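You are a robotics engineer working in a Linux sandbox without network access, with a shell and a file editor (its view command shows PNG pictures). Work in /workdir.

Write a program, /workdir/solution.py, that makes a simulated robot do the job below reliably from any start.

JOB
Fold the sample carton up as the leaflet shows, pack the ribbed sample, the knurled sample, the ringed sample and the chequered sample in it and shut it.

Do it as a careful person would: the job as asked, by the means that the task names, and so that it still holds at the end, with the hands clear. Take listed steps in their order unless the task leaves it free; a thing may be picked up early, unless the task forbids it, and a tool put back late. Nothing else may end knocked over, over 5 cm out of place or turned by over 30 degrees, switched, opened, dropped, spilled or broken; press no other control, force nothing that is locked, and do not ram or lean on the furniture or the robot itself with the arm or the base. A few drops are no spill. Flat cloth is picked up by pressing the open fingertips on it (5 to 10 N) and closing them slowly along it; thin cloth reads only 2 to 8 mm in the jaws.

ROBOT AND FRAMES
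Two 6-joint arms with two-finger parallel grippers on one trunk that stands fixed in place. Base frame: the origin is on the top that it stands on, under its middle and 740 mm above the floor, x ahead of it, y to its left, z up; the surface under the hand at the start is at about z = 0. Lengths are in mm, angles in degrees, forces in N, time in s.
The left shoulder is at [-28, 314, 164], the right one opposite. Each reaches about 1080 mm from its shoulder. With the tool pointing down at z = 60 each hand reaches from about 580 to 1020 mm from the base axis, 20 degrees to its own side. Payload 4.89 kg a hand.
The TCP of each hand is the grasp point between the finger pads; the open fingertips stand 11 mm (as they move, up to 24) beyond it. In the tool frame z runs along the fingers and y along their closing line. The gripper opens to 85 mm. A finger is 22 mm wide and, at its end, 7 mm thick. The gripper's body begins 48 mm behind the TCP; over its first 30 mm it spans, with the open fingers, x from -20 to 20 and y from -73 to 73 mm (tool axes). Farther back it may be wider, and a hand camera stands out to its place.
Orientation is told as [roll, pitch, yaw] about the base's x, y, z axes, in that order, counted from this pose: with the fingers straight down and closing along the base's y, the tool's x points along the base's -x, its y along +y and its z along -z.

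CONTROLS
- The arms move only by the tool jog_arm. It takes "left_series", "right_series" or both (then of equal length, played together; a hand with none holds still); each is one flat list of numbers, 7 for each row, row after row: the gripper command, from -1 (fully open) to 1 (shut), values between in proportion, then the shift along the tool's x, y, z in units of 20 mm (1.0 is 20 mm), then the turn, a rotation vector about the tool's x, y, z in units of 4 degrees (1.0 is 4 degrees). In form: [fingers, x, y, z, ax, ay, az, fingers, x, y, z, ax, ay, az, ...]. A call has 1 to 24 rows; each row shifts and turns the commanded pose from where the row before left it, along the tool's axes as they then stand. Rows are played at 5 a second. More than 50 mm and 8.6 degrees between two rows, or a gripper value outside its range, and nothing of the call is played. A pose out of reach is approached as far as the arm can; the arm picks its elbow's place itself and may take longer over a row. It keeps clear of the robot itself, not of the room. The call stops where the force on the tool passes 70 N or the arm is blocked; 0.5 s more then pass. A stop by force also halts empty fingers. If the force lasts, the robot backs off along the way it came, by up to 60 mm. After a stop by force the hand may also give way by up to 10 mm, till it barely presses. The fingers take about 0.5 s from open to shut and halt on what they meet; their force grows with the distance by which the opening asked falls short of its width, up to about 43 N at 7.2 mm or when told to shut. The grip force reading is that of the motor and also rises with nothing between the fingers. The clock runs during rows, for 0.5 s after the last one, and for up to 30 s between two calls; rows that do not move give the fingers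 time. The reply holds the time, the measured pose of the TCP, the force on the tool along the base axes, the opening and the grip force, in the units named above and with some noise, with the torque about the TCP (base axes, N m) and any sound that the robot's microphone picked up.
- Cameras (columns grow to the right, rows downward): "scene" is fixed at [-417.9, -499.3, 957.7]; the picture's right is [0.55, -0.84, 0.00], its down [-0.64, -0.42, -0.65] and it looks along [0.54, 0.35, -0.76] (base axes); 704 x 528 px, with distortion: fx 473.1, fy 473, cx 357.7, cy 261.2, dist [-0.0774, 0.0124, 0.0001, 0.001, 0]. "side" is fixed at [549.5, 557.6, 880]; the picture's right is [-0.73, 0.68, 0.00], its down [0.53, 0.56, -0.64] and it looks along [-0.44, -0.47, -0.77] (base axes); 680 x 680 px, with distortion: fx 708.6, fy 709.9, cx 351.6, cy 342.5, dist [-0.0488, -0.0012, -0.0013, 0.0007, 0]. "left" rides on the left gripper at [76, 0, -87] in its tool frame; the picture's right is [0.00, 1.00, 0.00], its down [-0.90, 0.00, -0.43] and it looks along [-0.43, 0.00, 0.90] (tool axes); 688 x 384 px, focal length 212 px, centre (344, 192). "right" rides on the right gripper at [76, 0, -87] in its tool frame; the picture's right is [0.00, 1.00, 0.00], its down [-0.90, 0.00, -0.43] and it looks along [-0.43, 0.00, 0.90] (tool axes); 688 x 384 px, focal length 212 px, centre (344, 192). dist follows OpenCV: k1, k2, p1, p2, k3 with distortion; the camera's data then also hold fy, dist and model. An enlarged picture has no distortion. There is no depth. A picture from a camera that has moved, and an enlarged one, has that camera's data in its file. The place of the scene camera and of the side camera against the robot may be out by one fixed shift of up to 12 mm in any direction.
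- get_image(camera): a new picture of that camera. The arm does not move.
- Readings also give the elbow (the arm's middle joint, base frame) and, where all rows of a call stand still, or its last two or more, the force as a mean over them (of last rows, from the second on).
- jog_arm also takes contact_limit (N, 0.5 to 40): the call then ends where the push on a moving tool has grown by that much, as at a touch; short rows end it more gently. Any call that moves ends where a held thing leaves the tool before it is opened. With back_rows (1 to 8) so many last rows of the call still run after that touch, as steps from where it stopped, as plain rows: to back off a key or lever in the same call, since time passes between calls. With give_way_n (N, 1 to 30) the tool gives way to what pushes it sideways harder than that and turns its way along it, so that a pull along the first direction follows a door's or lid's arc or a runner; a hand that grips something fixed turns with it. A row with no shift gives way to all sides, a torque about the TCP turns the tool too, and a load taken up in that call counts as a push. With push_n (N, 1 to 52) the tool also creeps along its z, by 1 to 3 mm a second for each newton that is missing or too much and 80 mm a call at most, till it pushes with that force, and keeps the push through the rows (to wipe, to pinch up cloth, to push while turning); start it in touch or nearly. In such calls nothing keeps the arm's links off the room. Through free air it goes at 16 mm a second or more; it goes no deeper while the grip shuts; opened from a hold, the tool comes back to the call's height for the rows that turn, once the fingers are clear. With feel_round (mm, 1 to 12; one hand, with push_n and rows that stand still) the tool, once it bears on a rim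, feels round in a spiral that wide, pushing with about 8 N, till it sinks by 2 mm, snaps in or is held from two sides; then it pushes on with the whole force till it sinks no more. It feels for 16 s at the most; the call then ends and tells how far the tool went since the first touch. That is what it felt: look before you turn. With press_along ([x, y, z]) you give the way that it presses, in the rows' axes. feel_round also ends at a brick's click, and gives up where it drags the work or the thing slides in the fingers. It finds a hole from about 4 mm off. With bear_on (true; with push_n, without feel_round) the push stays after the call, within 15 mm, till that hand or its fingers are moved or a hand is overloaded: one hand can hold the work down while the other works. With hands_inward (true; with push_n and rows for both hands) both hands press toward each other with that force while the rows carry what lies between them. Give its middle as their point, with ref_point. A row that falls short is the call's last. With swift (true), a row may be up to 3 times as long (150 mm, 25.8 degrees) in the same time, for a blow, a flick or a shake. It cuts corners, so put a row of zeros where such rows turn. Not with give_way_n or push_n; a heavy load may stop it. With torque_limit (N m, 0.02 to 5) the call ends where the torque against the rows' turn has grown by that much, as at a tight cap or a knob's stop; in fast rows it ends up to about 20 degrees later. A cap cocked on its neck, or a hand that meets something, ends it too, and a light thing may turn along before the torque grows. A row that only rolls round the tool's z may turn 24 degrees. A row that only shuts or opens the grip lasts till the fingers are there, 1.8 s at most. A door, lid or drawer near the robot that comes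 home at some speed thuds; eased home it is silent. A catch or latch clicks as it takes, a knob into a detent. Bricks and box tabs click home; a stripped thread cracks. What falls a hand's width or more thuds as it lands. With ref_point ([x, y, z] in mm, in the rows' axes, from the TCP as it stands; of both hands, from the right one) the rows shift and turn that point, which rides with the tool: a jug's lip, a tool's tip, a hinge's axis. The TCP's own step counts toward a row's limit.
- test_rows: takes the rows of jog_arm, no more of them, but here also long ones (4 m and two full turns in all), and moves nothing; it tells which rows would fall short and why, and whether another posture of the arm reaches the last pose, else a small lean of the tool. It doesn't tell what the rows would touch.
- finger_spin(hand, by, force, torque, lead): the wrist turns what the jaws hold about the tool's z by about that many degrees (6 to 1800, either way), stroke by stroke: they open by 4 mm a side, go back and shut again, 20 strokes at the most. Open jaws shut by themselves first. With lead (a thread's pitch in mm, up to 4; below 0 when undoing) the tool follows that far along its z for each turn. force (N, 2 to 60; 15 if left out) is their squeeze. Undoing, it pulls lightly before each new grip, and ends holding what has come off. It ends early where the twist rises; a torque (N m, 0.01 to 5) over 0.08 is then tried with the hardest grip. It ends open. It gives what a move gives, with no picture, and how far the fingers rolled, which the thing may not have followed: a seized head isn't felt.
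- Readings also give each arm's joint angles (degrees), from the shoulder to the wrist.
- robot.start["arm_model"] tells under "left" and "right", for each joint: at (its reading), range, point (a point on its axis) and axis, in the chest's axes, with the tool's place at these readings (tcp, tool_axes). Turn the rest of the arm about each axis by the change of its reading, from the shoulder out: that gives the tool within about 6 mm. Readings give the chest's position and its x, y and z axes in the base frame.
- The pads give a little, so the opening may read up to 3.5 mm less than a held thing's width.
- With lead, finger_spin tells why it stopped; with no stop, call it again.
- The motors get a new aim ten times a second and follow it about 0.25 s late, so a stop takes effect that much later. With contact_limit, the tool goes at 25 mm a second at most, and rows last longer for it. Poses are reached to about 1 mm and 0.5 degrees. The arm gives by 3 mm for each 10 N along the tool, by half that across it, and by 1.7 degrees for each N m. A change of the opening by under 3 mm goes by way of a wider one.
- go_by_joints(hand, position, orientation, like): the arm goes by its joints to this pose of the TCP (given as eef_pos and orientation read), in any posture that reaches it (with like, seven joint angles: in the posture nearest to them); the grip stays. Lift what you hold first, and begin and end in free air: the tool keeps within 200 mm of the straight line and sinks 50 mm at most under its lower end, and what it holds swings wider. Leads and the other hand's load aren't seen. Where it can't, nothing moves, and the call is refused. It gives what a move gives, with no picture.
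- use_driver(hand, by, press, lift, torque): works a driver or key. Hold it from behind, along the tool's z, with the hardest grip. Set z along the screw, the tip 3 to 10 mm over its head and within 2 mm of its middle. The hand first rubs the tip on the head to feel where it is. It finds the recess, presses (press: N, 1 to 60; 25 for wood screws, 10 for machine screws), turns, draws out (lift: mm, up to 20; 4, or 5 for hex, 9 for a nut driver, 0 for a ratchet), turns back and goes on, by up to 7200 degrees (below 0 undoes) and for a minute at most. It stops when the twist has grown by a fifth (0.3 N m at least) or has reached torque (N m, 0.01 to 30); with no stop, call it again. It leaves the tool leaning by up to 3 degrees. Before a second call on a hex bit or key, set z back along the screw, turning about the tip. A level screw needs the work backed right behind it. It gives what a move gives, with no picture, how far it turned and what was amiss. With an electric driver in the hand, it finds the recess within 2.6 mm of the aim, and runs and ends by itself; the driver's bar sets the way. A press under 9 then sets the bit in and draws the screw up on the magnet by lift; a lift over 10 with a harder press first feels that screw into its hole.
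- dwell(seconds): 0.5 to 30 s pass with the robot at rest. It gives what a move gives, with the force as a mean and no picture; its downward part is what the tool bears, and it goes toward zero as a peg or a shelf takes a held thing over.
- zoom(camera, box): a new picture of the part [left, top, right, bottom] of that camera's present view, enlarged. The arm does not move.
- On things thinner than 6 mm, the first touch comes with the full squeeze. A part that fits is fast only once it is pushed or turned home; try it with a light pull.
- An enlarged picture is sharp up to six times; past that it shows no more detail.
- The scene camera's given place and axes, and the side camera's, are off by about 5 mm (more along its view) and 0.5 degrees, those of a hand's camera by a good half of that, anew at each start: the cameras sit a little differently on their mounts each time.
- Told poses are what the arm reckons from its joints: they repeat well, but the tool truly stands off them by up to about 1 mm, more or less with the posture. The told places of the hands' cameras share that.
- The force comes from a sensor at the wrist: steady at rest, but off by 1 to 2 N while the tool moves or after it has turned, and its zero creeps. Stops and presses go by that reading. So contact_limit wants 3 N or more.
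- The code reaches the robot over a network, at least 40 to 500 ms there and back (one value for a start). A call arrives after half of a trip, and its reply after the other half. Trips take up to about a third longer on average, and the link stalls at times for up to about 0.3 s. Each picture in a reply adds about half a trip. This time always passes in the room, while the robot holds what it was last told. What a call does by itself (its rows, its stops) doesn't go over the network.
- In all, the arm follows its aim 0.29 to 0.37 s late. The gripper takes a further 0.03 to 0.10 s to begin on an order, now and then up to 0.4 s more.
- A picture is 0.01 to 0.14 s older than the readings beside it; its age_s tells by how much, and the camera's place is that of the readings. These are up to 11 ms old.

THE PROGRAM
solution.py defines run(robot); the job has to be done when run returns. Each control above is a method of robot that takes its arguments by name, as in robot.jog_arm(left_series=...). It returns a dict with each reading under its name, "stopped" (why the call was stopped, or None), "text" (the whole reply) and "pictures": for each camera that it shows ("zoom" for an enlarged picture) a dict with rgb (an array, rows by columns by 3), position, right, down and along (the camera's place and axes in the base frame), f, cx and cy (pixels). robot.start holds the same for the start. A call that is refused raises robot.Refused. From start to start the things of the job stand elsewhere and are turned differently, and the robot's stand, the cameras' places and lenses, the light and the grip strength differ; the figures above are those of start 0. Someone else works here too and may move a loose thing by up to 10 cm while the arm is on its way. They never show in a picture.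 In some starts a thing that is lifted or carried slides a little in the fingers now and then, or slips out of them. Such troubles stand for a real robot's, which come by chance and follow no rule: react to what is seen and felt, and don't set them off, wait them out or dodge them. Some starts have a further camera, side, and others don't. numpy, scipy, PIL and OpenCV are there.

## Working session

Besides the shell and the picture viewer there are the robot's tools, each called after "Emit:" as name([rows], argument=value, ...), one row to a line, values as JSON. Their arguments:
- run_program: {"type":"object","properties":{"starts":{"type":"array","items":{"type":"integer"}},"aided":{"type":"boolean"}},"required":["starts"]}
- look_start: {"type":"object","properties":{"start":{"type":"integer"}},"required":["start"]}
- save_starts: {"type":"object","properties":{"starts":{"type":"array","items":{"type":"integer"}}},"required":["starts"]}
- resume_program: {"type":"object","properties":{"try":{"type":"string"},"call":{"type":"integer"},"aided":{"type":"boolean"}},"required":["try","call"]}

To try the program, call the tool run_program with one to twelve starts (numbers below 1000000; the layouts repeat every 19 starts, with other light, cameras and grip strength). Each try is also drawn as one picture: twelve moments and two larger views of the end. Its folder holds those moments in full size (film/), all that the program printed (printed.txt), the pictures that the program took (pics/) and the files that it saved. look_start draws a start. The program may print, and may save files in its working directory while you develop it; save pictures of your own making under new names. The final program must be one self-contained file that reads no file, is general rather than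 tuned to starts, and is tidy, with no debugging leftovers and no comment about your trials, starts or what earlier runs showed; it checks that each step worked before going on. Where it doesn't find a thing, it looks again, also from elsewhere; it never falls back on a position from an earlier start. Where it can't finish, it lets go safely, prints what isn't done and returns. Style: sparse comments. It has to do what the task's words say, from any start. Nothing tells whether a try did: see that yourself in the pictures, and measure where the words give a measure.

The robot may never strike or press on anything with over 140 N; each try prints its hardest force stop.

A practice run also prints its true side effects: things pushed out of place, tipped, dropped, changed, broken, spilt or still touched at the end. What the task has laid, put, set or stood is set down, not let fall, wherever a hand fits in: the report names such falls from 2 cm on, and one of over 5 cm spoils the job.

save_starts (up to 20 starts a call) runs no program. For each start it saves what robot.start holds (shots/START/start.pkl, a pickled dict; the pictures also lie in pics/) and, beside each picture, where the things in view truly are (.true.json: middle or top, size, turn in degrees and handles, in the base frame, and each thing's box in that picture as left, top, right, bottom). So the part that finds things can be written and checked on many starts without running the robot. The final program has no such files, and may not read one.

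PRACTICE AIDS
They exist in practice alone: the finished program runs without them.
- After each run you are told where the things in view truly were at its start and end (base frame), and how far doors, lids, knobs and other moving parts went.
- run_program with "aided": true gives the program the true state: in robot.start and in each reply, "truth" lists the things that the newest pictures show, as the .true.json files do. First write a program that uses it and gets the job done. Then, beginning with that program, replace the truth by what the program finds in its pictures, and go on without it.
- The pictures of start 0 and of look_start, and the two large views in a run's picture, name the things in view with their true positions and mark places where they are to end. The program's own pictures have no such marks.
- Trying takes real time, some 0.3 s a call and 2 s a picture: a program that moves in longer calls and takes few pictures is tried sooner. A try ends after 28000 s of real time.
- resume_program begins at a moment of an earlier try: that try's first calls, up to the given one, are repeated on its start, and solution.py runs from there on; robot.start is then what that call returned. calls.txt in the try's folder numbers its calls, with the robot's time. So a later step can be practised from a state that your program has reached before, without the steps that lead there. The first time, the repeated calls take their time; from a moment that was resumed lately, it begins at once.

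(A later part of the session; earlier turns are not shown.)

View /workdir/tmp/v.png

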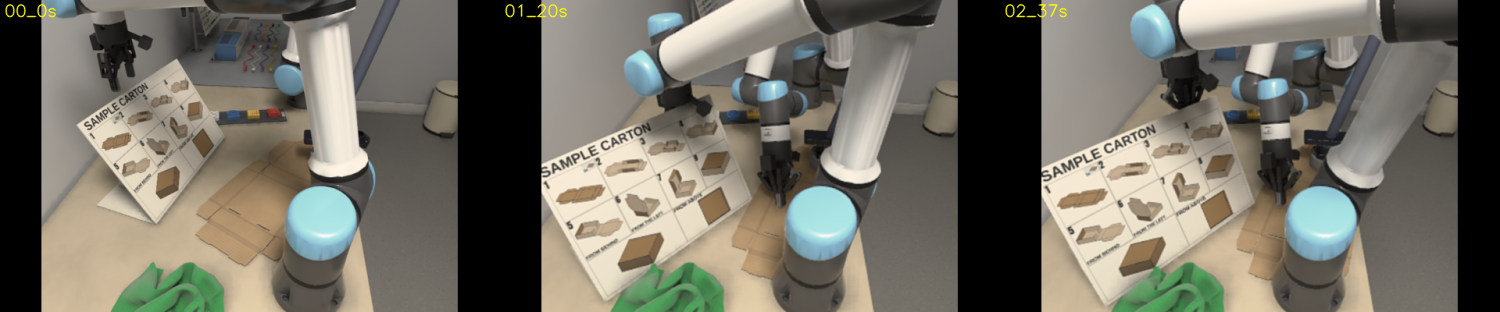

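```bash
cd /workdir && wc -l *.py && cat lib0.py kin.py core.py
```

```text
  113 act.py
   20 chk.py
   22 chk2.py
  113 core.py
   28 dbg.py
   26 dry.py
   12 e.py
  122 kin.py
   11 layouts.py
   74 lib0.py
   74 model.py
   12 mont.py
   84 ops.py
  197 plan.py
  817 solution.py
   16 vis.py
 1741 total
import math, time
import numpy as np, cv2
from scipy.spatial.transform import Rotation as Rot

R0 = np.diag([-1., 1., -1.])
def rpy2R(o): return Rot.from_euler('xyz', o, degrees=True).as_matrix() @ R0
def R2rpy(R): return Rot.from_matrix(R @ R0).as_euler('xyz', degrees=True)
def rv(axis, deg):
    a = np.asarray(axis, float)
    return Rot.from_rotvec(a / np.linalg.norm(a) * math.radians(deg)).as_matrix()
def V(*a): return np.array(a, float)
np.set_printoptions(precision=1, suppress=True, linewidth=200)

class Bot:
    def __init__(s, robot):
        s.r = robot; s.last = robot.start; s.n = 0
        s.p = {}; s.R = {}; s.g = {}
        for h in ('left', 'right'):
            s.sync(h); s.g[h] = 1 - 2 * s.last[h + '_grip_width'] / 85
    def pose(s, h): return np.array(s.last[h + '_eef_pos']), rpy2R(s.last[h + '_orientation'])
    def sync(s, h): s.p[h], s.R[h] = s.pose(h)
    def rows(s, h, path):
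        p, R = s.p[h], s.R[h]; out = []
        for q, Q, g in path:
            out += [float(np.clip(g,-1,1)), *(R.T @ (q - p) / 20), *(np.degrees(Rot.from_matrix(R.T @ Q).as_rotvec()) / 4)]
            p, R = q, Q
        return [float(x) for x in out]
    def line(s, h, q=None, Q=None, g=None, step=40, ang=8, n=None, frm=None):
        p, R = frm[:2] if frm else (s.p[h], s.R[h])
        q = p if q is None else np.asarray(q, float); Q = R if Q is None else Q
        g = (frm[2] if frm else s.g[h]) if g is None else g
        w = Rot.from_matrix(R.T @ Q).as_rotvec()
        n = n or max(1, math.ceil(np.linalg.norm(q - p) / step), math.ceil(np.degrees(np.linalg.norm(w)) / ang))
        return [(p + (q - p) * k / n, R @ Rot.from_rotvec(w * k / n).as_matrix(), g) for k in range(1, n + 1)]
    def play(s, paths, **kw):
        n = max(len(v) for v in paths.values())
        paths = {h: v + [v[-1]] * (n - len(v)) for h, v in paths.items()}
        for i in range(0, n, 24):
            a = {h + '_series': s.rows(h, v[i:i + 24]) for h, v in paths.items()}
            s.last = s.r.jog_arm(**a, **kw); s.n += 1
            for h, v in paths.items(): s.p[h], s.R[h], s.g[h] = v[min(n, i + 24) - 1]
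            if s.last['stopped']:
                print('STOP', s.last['stopped'])
                for h in paths: s.sync(h)
                return False
        return True
    def go(s, h, q=None, Q=None, g=None, step=40, ang=8, n=None, **kw):
        return s.play({h: s.line(h, q, Q, g, step, ang, n)}, **kw)
    def st(s, h, tag=''):
        L = s.last; p, R = s.pose(h)
        print(tag, h, 't', L['time_s'], 'p', p, 'err', p - s.p[h], 'o', L[h + '_orientation'], 'F', L[h + '_wrist_force'], 'w', L[h + '_grip_width'], 'q', np.array(L[h + '_joint angles']))
    def shot(s, cam, name, box=None):
        r = s.r.zoom(camera=cam, box=box) if box else s.r.get_image(camera=cam)
        s.n += 1
        p = r['pictures']['zoom' if box else cam]
        cv2.imwrite(name + '.png', p['rgb'][:, :, ::-1])
        import pickle; pickle.dump((p, r.get('truth')), open(name + '.pkl', 'wb'))
        return r
def parts(r):
    return {t['name'].replace('sample carton ', ''): t for t in r.get('truth', [])}

def unit(a): a = np.asarray(a, float); return a / np.linalg.norm(a)
def frame(z, x):
    z = unit(z); x = unit(x - z * (z @ x))
    return np.stack([x, np.cross(z, x), z], 1)
def lean(toward, deg, cam):
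    """fingers down, wrist leaning toward a level direction; camera on side cam"""
    t = unit(toward); z = np.array([0, 0, -1.]) * math.cos(math.radians(deg)) - t * math.sin(math.radians(deg))
    return frame(z, np.asarray(cam, float))
def angles(r):
    return ' '.join('%s=%.0f' % (''.join(w[0] for w in k.split()) if k != 'lid' else k, t['now']) for k, t in sorted(parts(r).items()) if 'now' in t)
def carton(r):
    t = parts(r).get('sample carton')
    return (t['centre'], t['yaw'], t['tilt']) if t else None
SIDE = {'left': 1., 'right': -1.}
OTHER = {'left': 'right', 'right': 'left'}
LIMITS = np.array([[-170, 170], [-95, 112], [2, 164], [-66, 273], [-170, 170], [-175, 175]], float)
X, Y, Z = np.eye(3)


def dot(a, b):
    return (a * b).sum(-1)


def arm_ik(h, P, R):
    """Elbow-up joint angles (N, 6), a reach mask and the link points for TCP poses."""
    s = SIDE[h]
    foot = V(60, 420 * s, 164)
    z = R[:, :, 2]
    w = P - z * 242
    r = np.hypot(w[:, 0] - foot[0], w[:, 1] - foot[1])
    a = np.arctan2(w[:, 1] - foot[1], w[:, 0] - foot[0]) + s * np.arcsin(134 / np.maximum(r, 135))
    d = np.stack([np.cos(a), np.sin(a), 0 * a], 1)
    n = np.stack([-d[:, 1], d[:, 0], 0 * a], 1)
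    a5 = np.cross(z, n)
    a5 /= np.maximum(np.linalg.norm(a5, axis=1), 1e-6)[:, None]
    w1 = w - a5 * 100
    x, y = dot(w1 - foot, d), w1[:, 2] - foot[2]
    c = (x * x + y * y - 425 ** 2 - 392 ** 2) / (2 * 425 * 392)
    ok = (r > 136) & (abs(c) < 1)
    c = np.clip(c, -1, 1)
    q3 = np.arccos(c)
    q2 = np.arctan2(x, y) - np.arctan2(392 * np.sin(q3), 425 + 392 * c)
    q4 = q2 + q3 + np.pi / 2 - np.arctan2(dot(a5, d), a5[:, 2])
    q5 = np.arccos(np.clip(-s * dot(z, n), -1, 1))
    q6 = -s * np.arctan2(dot(R[:, :, 1], a5), -dot(R[:, :, 0], a5))
    q = np.degrees(np.stack([-s * a, q2, q3, q4, q5, q6], 1))
    q[:, 0] = (q[:, 0] + 180) % 360 - 180
    q[:, 3] = (q[:, 3] + 76) % 360 - 76
    elbow = foot + 425 * (d * np.sin(q2)[:, None] + Z * np.cos(q2)[:, None])
    return q, ok, (foot + 0 * w, -s * n, elbow, w1, w, a5)


def arm_fk(h, q):
    s = SIDE[h]
    q1, q2, q3, q4, q5, q6 = np.radians(q).T[:, :, None]
    d = X * np.cos(q1) - Y * s * np.sin(q1)
    m = s * np.cross(d, Z)
    along = lambda a: d * np.sin(a) + Z * np.cos(a)
    a5 = along(q2 + q3 + np.pi / 2 - q4)
    z = m * np.cos(q5) + along(q2 + q3 + np.pi - q4) * np.sin(q5)
    x = -a5 * np.cos(q6) + s * np.cross(z, a5) * np.sin(q6)
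    P = V(60, 420 * s, 164) + 425 * along(q2) + 392 * along(q2 + q3) + 134 * m + 100 * a5 + 242 * z
    return P, np.stack([x, np.cross(z, x), z], 2)


def tip_z(w):
    return np.interp(w, [0, 20, 42, 65, 85], [24, 23.6, 21.7, 17.3, 11])


def hand_balls(w):
    t, f, B = tip_z(w), w / 85, []
    for s in (-1, 1):
        B += [[0, s * (w / 2 + 2), t - 10, 11], [0, s * (w / 2 + 2), t - 26, 12], [0, s * (w / 2 + 17), t - 50, 17],
              [0, s * (39 + 27 * f), -45 - 18 * f, 15], [0, s * (53 + 11 * f), -64 - 21 * f, 14]]
    B += [[0, 0, -62, 20], [0, 22, -82, 22], [0, -22, -82, 22], [0, 0, -120, 39], [0, 0, -150, 39],
          [-43, 0, -103, 23], [78, 0, -102, 22], [52, 0, -117, 14]]
    return np.array(B, float)


def chain(a, b, r, n):
    t = np.linspace(0, 1, n)[:, None]
    c = a[..., None, :] + (b - a)[..., None, :] * t
    return np.concatenate([c, np.full(c.shape[:-1] + (1,), r)], -1).astype(np.float32)


class Arm:
    """An arm at N poses, as rows of balls (x, y, z, radius)."""

    def __init__(self, h, P, R, w=0.):
        P, R = np.reshape(P, (-1, 3)), np.reshape(R, (-1, 3, 3))
        self.q, self.ok, (foot, m, e, w1, wc, a5) = arm_ik(h, P, R)
        z = R[:, :, 2]
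        H = np.stack([hand_balls(x) for x in w]) if np.ndim(w) else hand_balls(w)[None]
        c = H[..., :3] @ R.transpose(0, 2, 1) + P[:, None]
        self.hand = np.concatenate([c, H[..., 3:] + 0 * c[..., :1]], -1).astype(np.float32)
        cat = lambda *a: np.concatenate(a, 1)
        self.root = cat(chain(foot - Z * 130, foot + Z * 15, 68, 4), chain(foot + m * 50, foot + m * 150, 62, 3),
                        chain(foot + m * 138, e + m * 138, 54, 9)[:, 1:])
        self.fore = cat(chain(e + m * 150, e, 60, 3), chain(e + m * 7, w1 - m * 127, 43, 10)[:, 1:])
        self.wrist = cat(chain(w1 - m * 140, w1, 43, 4), chain(w1 + a5 * 45, wc, 43, 2), chain(wc - z * 20, wc + z * 65, 41, 3))
        self.end = cat(self.wrist, self.hand)
        self.all = cat(self.root, self.fore, self.end)

    def room(self):
        """Millimetres to spare from the arm's own limits, its own links and the mast."""
        joints = np.minimum(self.q - LIMITS[:, 0], LIMITS[:, 1] - self.q).min(1)
        bent = np.minimum(self.q[:, 4], 180 - self.q[:, 4]) - 15
        r = np.min([4 * joints, 4 * bent, gap(self.end, self.root) - 31, gap(self.hand, self.fore) - 25,
                    gap(self.all[:, 7:], MAST), (self.end[:, :9, 2] - self.end[:, :9, 3]).min(1) - 10], 0)
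        return np.where(self.ok, r, -200)


def gap(A, B):
    a, b = A[..., :3], np.swapaxes(B[..., :3], -1, -2)
    d2 = (a * a).sum(-1)[..., None] + (b * b).sum(-2)[..., None, :] - 2 * (a @ b)
    return (np.sqrt(np.maximum(d2, 0)) - A[..., 3:] - B[..., None, :, 3]).min((-1, -2))


MAST = np.vstack([chain(V(0, 0, 20), V(0, 0, 70), 47, 2), chain(V(-90, 0, 108), V(50, 0, 108), 32, 6),
                  chain(V(0, 0, 120), V(-120, 0, 640), 25, 16)])


def block_gap(B, block):
    """Distance of balls to a block (x, y, yaw, half length, half depth, height, sloped)."""
    x, y, yaw, hl, hd, top, sloped = block
    c, s = math.cos(math.radians(yaw)), math.sin(math.radians(yaw))
    dx, dy = B[..., 0] - x, B[..., 1] - y
    a, b, z = dx * c + dy * s, dy * c - dx * s, B[..., 2]
    out = np.maximum(abs(b) - hd, z - top)
    if sloped:
        k = math.hypot(top, 2 * hd)
        out = np.maximum(out, (z * 2 * hd - (b + hd) * top) / k - 4)
    side = abs(a) - hl
    d = np.where((out > 0) & (side > 0), np.hypot(out, side), np.maximum(out, side))
    return (d - B[..., 3]).min(-1)


def cs(a):
    return math.cos(math.radians(a)), math.sin(math.radians(a))


def level(a):
    return V(*cs(a), 0)


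def tool(cam, toward=X, tilt=0.):
    """Fingers down with the camera on the side cam, then the wrist leant toward a level direction."""
    return rv(np.cross(Z, toward), tilt) @ frame(-Z, cam)


def tip_corner(R, way, w=0.):
    """From the middle of the fingertips to their corner that leads along way."""
    return sum(R[:, i] * half * np.clip(200 * (R[:, i] @ way), -1, 1) for i, half in ((0, 11), (1, 6.5 + w / 2)))


class Path:
    """Fingertip places, tool axes and openings."""

    def __init__(self, steps):
        self.tip, self.R, self.w = (np.array(x, float) for x in zip(*steps))

    def __len__(self):
        return len(self.w)

    def __iter__(self):
        return zip(self.tip, self.R, self.w)

    def __getitem__(self, i):
        return Path([(self.tip[k], self.R[k], self.w[k]) for k in np.atleast_1d(np.arange(len(self))[i])])

    def __add__(self, other):
        return Path([*self, *other])

    def shifted(self, d):
        return Path(zip(self.tip + d, self.R, self.w))

    def placed(self, at):
        T = rv(Z, at[2])
        return Path(zip(self.tip @ T.T + V(at[0], at[1], 0), T @ self.R, self.w))

    @property
    def tcp(self):
        return self.tip - self.R[:, :, 2] * tip_z(self.w)[:, None]

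    def arm(self, h):
        return Arm(h, self.tcp, self.R, self.w)

    def dense(self, step=45., turn=8.):
        out = [next(iter(self))]
        for (p, R, w), (q, Q, v) in zip(self, list(self)[1:]):
            r = Rot.from_matrix(R.T @ Q).as_rotvec()
            far = np.linalg.norm(q - Q[:, 2] * tip_z(v) - p + R[:, 2] * tip_z(w))
            n = max(1, math.ceil(far / step), math.ceil(np.degrees(np.linalg.norm(r)) / turn))
            out += [(p + (q - p) * k / n, R @ Rot.from_rotvec(r * k / n).as_matrix(), w + (v - w) * k / n)
                    for k in range(1, n + 1)]
        return Path(out)


def pose(tip, R, w=0.):
    return Path([(tip, R, w)])


class Hands:
    def __init__(self, robot):
        self.robot, self.last = robot, robot.start
        self.at = {}
        for h in SIDE:
            self.at[h] = self.read(h, self.last[h + '_grip_width'])

    def read(self, h, w=None):
        w = self.at[h].w[0] if w is None else w
        R = rpy2R(self.last[h + '_orientation'])
        return pose(V(*self.last[h + '_eef_pos']) + R[:, 2] * tip_z(w), R, w)

    def force(self, h):
        return V(*self.last[h + '_wrist_force'])

    def rows(self, path):
        P, R, out = path.tcp, path.R, []
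        for k in range(1, len(path)):
            out += [np.clip(1 - 2 * path.w[k] / 85, -1, 1), *(R[k - 1].T @ (P[k] - P[k - 1]) / 20),
                    *(Rot.from_matrix(R[k - 1].T @ R[k]).as_rotvec(degrees=True) / 4)]
        return [float(x) for x in out]

    def play(self, paths, step=45., **options):
        """Runs the paths; False if the robot stopped on the way."""
        paths = {h: (self.at[h] + p).dense(step) for h, p in paths.items()}
        n = max(map(len, paths.values()))
        paths = {h: p[np.minimum(np.arange(n), len(p) - 1)] for h, p in paths.items()}
        for i in range(0, n - 1, 24):
            self.last = self.robot.jog_arm(**{h + '_series': self.rows(p[i:i + 25]) for h, p in paths.items()}, **options)
            for h, p in paths.items():
                self.at[h] = p[min(n - 1, i + 24)]
                if self.last['stopped'] or 'push_n' in options:
                    self.at[h] = self.read(h)
            if self.last['stopped']:
                if 'contact_limit' not in options: print('STOP', self.last['stopped'][:150])
                return False
        return True

    def move(self, h, path, **options):
        return self.play({h: path}, **options)

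    def still(self, h, n=2, **options):
        return self.move(h, self.at[h][[0] * n], **options)

    def down(self, h):
        return [float(x) for x in self.at[h].R[0].T @ -Z]
```

```bash
cd /workdir && cat model.py ops.py act.py
```

```text
def mirrored(half):
    return half + [(-u, v) for u, v in half[::-1]]


def blank():
    """Each panel of the flat blank: parent, a point on its crease, the way out from there, outline."""
    P = {'base': (None, None, None, mirrored([(81.5, -86.5), (81.5, 86.5)])),
         'front': ('base', (0, 86.5), Y, mirrored([(83, 86.5), (83, 138)])),
         'top': ('front', (0, 138), Y, mirrored([(79, 138), (79, 145.5)])),
         'inner': ('top', (0, 145.5), Y, mirrored([(78, 145.5), (76, 192.7)])),
         'back': ('base', (0, -86.5), -Y, mirrored([(83, -137.5), (83, -86.5)])),
         'lid': ('back', (0, -137.5), -Y, mirrored([(76.5, -300.5), (76.5, -137.5)])),
         'flap': ('lid', (0, -300.5), -Y, mirrored([(60, -344), (71, -300.5)]))}
    for s in (1, -1):
        P['side', s] = 'base', (81.5 * s, 0), X * s, [(u * s, v) for u, v in ((81.5, -83), (131.5, -83), (131.5, 83), (81.5, 83))]
        P['wing', s] = 'lid', (76.5 * s, 0), X * s, [
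            (u * s, v) for u, v in ((76.5, -293), (119.5, -276), (119.5, -189), (100, -160), (76.5, -142))]
        for t in (1, -1):
            P['ear', s, t] = ('side', s), (0, 83 * t), Y * t, [
                (u * s, v * t) for u, v in ((84, 83), (130.5, 83), (130.5, 121), (120.5, 141), (84, 141))]
    return P


PANELS = blank()


class Shape:
    """The carton in its own frame with its creases at the given angles."""

    def __init__(self, folds):
        self.folds, self.T, self.raised = folds, {}, []
        rim = []
        for name, (parent, crease, out, outline) in PANELS.items():
            R, t = np.eye(3), 0 * Z
            if parent:
                c, Q = V(*crease, 1.5), rv(np.cross(out, Z), folds.get(name, 0))
                R, t = self.T[parent]
                R, t = R @ Q, R @ (c - Q @ c) + t
            self.T[name] = R, t
            corners = self.points(name, outline)
            if corners[:, 2].max() > 4:
                self.raised.append(name)
            for a, b in zip(corners, np.roll(corners, 1, 0)):
                rim += list(np.linspace(a, b, 1 + int(np.linalg.norm(a - b) / 25), endpoint=False))
        self.rim = np.array(rim)

    def points(self, name, uv, z=1.5):
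        R, t = self.T[name]
        return np.c_[uv, np.full(len(uv), z)] @ R.T + t

    def but(self, changes):
        return Shape({**self.folds, **changes})

    def gap(self, balls):
        """Distance of rows of balls to the raised panels."""
        d = np.full(len(balls), 99.)
        for name in self.raised:
            (R, t), uv = self.T[name], np.array(PANELS[name][3])
            p = (balls[..., :3] - t) @ R
            off = p - np.clip(p, [*uv.min(0), 0], [*uv.max(0), 3])
            d = np.minimum(d, (np.linalg.norm(off, axis=-1) - balls[..., 3]).min(-1))
        return d


def to_base(at, p):
    return p @ rv(Z, at[2]).T + V(at[0], at[1], 0)


def to_carton(at, p):
    q = np.array(p, float)
    q[..., :3] = (q[..., :3] - V(at[0], at[1], 0)) @ rv(Z, at[2])
    return q


def pry_path(hinge, out, depth, R, over=0.):
    """A shut finger bears on a flat panel's edge, takes it up by friction and lets it go."""
    arc = [(a, depth - over) for a in (0, 3, 7, 12, 18, 24, 31, 38, 45, 52, 52)] + [(52, depth + 8), (30, depth + 12)]
    back = -tip_corner(R, -out - Z)
    return Path((hinge + (out * cs(a)[0] + Z * cs(a)[1]) * r + (out * cs(a)[1] - Z * cs(a)[0]) * 1.3 + back, R, 0.)
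                for a, r in arc)


def fold_path(hinge, out, depth, R, top):
    """The finger gets under the raised edge and pushes the panel over to the angle top."""
    reach = depth - 12
    points = [out * (depth + 8) + Z * 2]
    for a in (18, 26, 34, 43, 53, 65, 78):
        points.append(out * (depth * cs(a)[0] + 1.5 * cs(a)[1]) + Z * np.clip(depth * cs(a)[1] - 13, 2, reach))
    for a in np.linspace(90, top, 7):
        points.append((out * cs(a)[0] + Z * cs(a)[1]) * reach + (out * cs(a)[1] - Z * cs(a)[0]) * 1.5)
    return Path((hinge + p - tip_corner(R, -out - Z), R, 0.) for p in points)


def ear_path(s, t, cam, lean):
    """The nearly shut fingers take an ear like a fork and turn it round its hinge."""
    def step(a, w=4.5, z=27., aside=0.):
        d = Y * t * cs(a)[0] - X * s * cs(a)[1]
        tilt = lean @ d
        return V(s * (81.5 + aside), t * 83, z) + d * (50 - .35 * tilt), tool(d * cam, d, tilt), w
    return Path([step(0, 44, 62, 12), step(0, 44, 27, 10), step(0, 20, 27, 5), step(0)] +
                [step(a) for a in [*np.linspace(0, 156, 21), *[156] * 8, *np.linspace(156, 94, 9)]] +
                [step(90, 30), step(90, 30), step(90, 30, 65)])


def wall_path(u, cam, tilt):
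    """A finger lifts the front flap and rolls it over the ears; the two fingers then close on the wall."""
    R = tool(X * cam, X, tilt)
    low = -tip_corner(R, -Z)[2]
    edge = 47.2 if abs(u) < 12 else 50.2
    steps = []
    for b in (0, 4, 8, 14, 20, 28, 36, 45, 55, 65, 78, 90, 105, 120, 135, 150, 165, 180, 195, 210):
        f = np.interp(b, [0, 90, 135], [0, 36, 90])
        way = lambda a: Y * cs(a)[0] + Z * cs(a)[1]
        r = np.interp(b, [0, 55, 90, 180, 210], [edge, edge, 36, 34, 30])
        p = V(u, 86.5, 1.5) + way(f) * 51.5 + way((f + b) / 2) * 7.5 + way(b) * r + way(b - 90) * min(1.5, 1.1 + b / 50)
        w = np.interp(b, [120, 180], [0, 50])
        steps.append((p + Y * (6.5 + w / 2) + Z * low, R, w))
    steps += [(V(u, 83, z + low), R, w) for z, w in ((24, 46), (14, 44), (12, 30), (12, 18), (12, 6), (12, 6), (12, 6))]
    return Path(steps)


BASE_SPOTS = [(u, v) for u in (-45, 0, 45) for v in (-62, -30, 0, 30, 62)]
LID_SPOTS = [(u, v) for u in (-40, 0, 40) for v in (-160, -200, -240, -275)]


def flat_spots(shape):
    front = [(u, v) for u in (-50, 0, 50) for v in (115, 172)]
    return BASE_SPOTS + LID_SPOTS + ([] if 'inner' in shape.raised else front)


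def panel_task(shape, name, depth, top, along, spots):
    _, crease, out, _ = PANELS[name]
    edge, ways = abs(np.cross(Z, out)), []
    for x in along:
        hinge = V(*crease, 1.5) + edge * x
        near = [s for s in spots if abs(V(*s, 0) @ edge - x) <= 75]
        for cam in (1, -1):
            for tilt in (0, 15, -15, 30, -30):
                R = tool(out * cam, edge, tilt)
                path = pry_path(hinge, out, depth, R)[0].shifted(out * 8 + Z * 4) + fold_path(hinge, out, depth, R, top)
                ways.append(dict(cost=abs(tilt), path=path, spots=near, args=(hinge, out, depth, R), top=top))
    return Task(name, ways, [shape] + [shape.but({name: a}) for a in (12, 50, 90, 120, top)])


def ear_task(shape, s, t):
    name = 'ear', s, t
    leans = [V(x, y, 0) for x in (0, 15, 30, -15) for y in (0, 15, -15, 30, -30)]
    ways = [dict(cost=np.linalg.norm(lean), path=ear_path(s, t, cam, lean), spots=flat_spots(shape))
            for cam in (1, -1) for lean in leans]
    return Task(name, ways, [shape] + [shape.but({name: a, ('side', s): 88}) for a in (45, 90, 125, 156)])


def wall_task(shape):
    ways = [dict(cost=abs(tilt), path=wall_path(u, cam, tilt)[0].shifted(Y * 8 + Z * 4) + wall_path(u, cam, tilt), spots=[s for s in BASE_SPOTS if -40 < s[1] <= 0], args=(u, cam, tilt))
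            for u in (0, 42, -42) for cam in (1, -1) for tilt in (0, 15, 30, 40, -15)]
    return Task('front', ways, [shape] + [shape.but({'front': f, 'top': b, 'inner': b}) for f, b in ((10, 5), (45, 20), (90, 45))])


PARK = {h: pose(V(400, 540 * s, 310), tool(-X)) for h, s in SIDE.items()}
SWERVES = [0 * Z] + [level(a) * d + Z * z for d, z in ((45, 0), (100, 0), (90, 140)) for a in range(0, 360, 45)]


class Cell(Hands):
    blocks = []
    holder = None
    place = None
    shape = None

    def free(self, A):
        return np.min([A.room()] + [block_gap(A.all, b) for b in self.blocks], 0)

    def room(self, h, path, other=None, carton=True):
        A = path.arm(h)
        r = [self.free(A)]
        if other is not None:
            r.append(gap(A.all, other.arm(OTHER[h]).all))
        if carton and self.place is not None:
            r.append(self.shape.gap(to_carton(self.place, A.end)) + 6)
        return np.min(r, 0)

    def route(self, h, a, b, swerve):
        high = min(85, max(a.tip[0, 2], b.tip[0, 2]) + 85)
        a1, b1 = (p.shifted(Z * max(0, high - p.tip[0, 2])) for p in (a, b))
        q = (a1 + b1).arm(h).q
        n = 2 + int(abs(q[1] - q[0]).max() / 7) + 3 * swerve.any()
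        P, R = arm_fk(h, np.linspace(q[0], q[1], n))
        w = np.linspace(a.w[0], b.w[0], n)
        tip = P + R[:, :, 2] * tip_z(w)[:, None] + np.sin(np.linspace(0, np.pi, n))[:, None] * swerve
        tip[:, 2] = np.maximum(tip[:, 2], high)
        return (a + a1 + Path(zip(tip, R, w))[1:] + b).dense()

    def best_route(self, h, a, b, other, carton=True):
        best = None
        for swerve in SWERVES:
            path = self.route(h, a, b, swerve)
            r = self.room(h, path, other, carton)
            score = r.min() + max(0, 12 - min(r[0], r[-1])) * (r[-1] > 0)
            if best is None or score > best[0]:
                best = score, path
            if score >= 10 or r[-1] < 0:
                break
        return best

    def arrange(self, goals):
        """Brings the hands to their goals, together if that is clear, else in turn, else by way of their rest."""
        options = []
        if len(goals) == 2:
            routes = {h: self.best_route(h, self.at[h], g, None) for h, g in goals.items()}
            n = max(len(p) for _, p in routes.values())
            paths = {h: p[np.minimum(np.arange(n), len(p) - 1)] for h, (_, p) in routes.items()}
            A, B = (p.arm(h).all for h, p in paths.items())
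            apart = gap(A, B)
            lagged = min(gap(A[1:], B[:-1]).min(), gap(A[:-1], B[1:]).min()) - 10
            options.append((min(lagged + max(0, 22 - min(apart[0], apart[-1])), *(s for s, _ in routes.values())), [paths]))
        moves, known = list(goals.items()), {}
        rests = [[], ['left'], ['right'], ['left', 'right'], ['right', 'left']]
        orders = [[(h, PARK[h]) for h in rest] + moves[::k] for rest in rests if self.holder not in rest for k in (1, -1)]
        for order in orders:
            if options and options[-1][0] >= 8:
                break
            at, steps, score = dict(self.at), [], 99
            for h, g in order:
                key = id(at[h]), id(g), id(at[OTHER[h]])
                s, path = known[key] = known.get(key) or self.best_route(h, at[h], g, at[OTHER[h]])
                at[h], score = g, min(score, s)
                steps.append({h: path})
            options.append((score, steps))
        score, steps = max(options, key=lambda o: o[0])
        if score < 5: print('ROOM', score)
        if score < -5: raise SystemExit
        for paths in steps:
            self.play({h: p[1:] + p[-1] for h, p in paths.items()})
            for h in paths:
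                self.at[h] = self.read(h)

    def release(self):
        if self.holder:
            self.rise(self.holder, 12)
        self.holder = None

    def hold(self, h, force):
        self.still(h, 8, push_n=force, bear_on=True, press_along=self.down(h))
        self.holder = h

    def rise(self, h, z=85):
        for _ in range(2):
            if self.move(h, self.at[h].shifted(Z * max(0, z - self.at[h].tip[0, 2]))): break

    def bear(self, h, start, out, push):
        """From over the table, bears on a panel's edge near start; tells where the edge is."""
        near = start.shifted(out * 8)
        idle, dz = self.force(h), 0.
        for _ in range(4):
            dz -= 1.8
            self.move(h, near.shifted(Z * dz)[[0, 0]])
            f = (self.force(h) - idle)[2]
            if f > 2:
                break
        dz += f / 3.5 + .2
        self.move(h, near.shifted(Z * dz))
        hit = not self.move(h, start.shifted(Z * dz - out * 6), step=2, contact_limit=3)
        felt = 0.
        for _ in range(4):
            self.move(h, self.at[h].shifted(out * (felt - push) / 3.8)[[0, 0]])
            felt = (self.force(h) - idle) @ out
            if felt > .8 * push:
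                break
        print('  bear dz %.1f' % dz, hit, 'felt %.1f is' % felt, self.read(h).tip[0] - start.tip[0])
        return self.at[h].tip[0] - start.tip[0] + out * felt / 4, felt / 4
```

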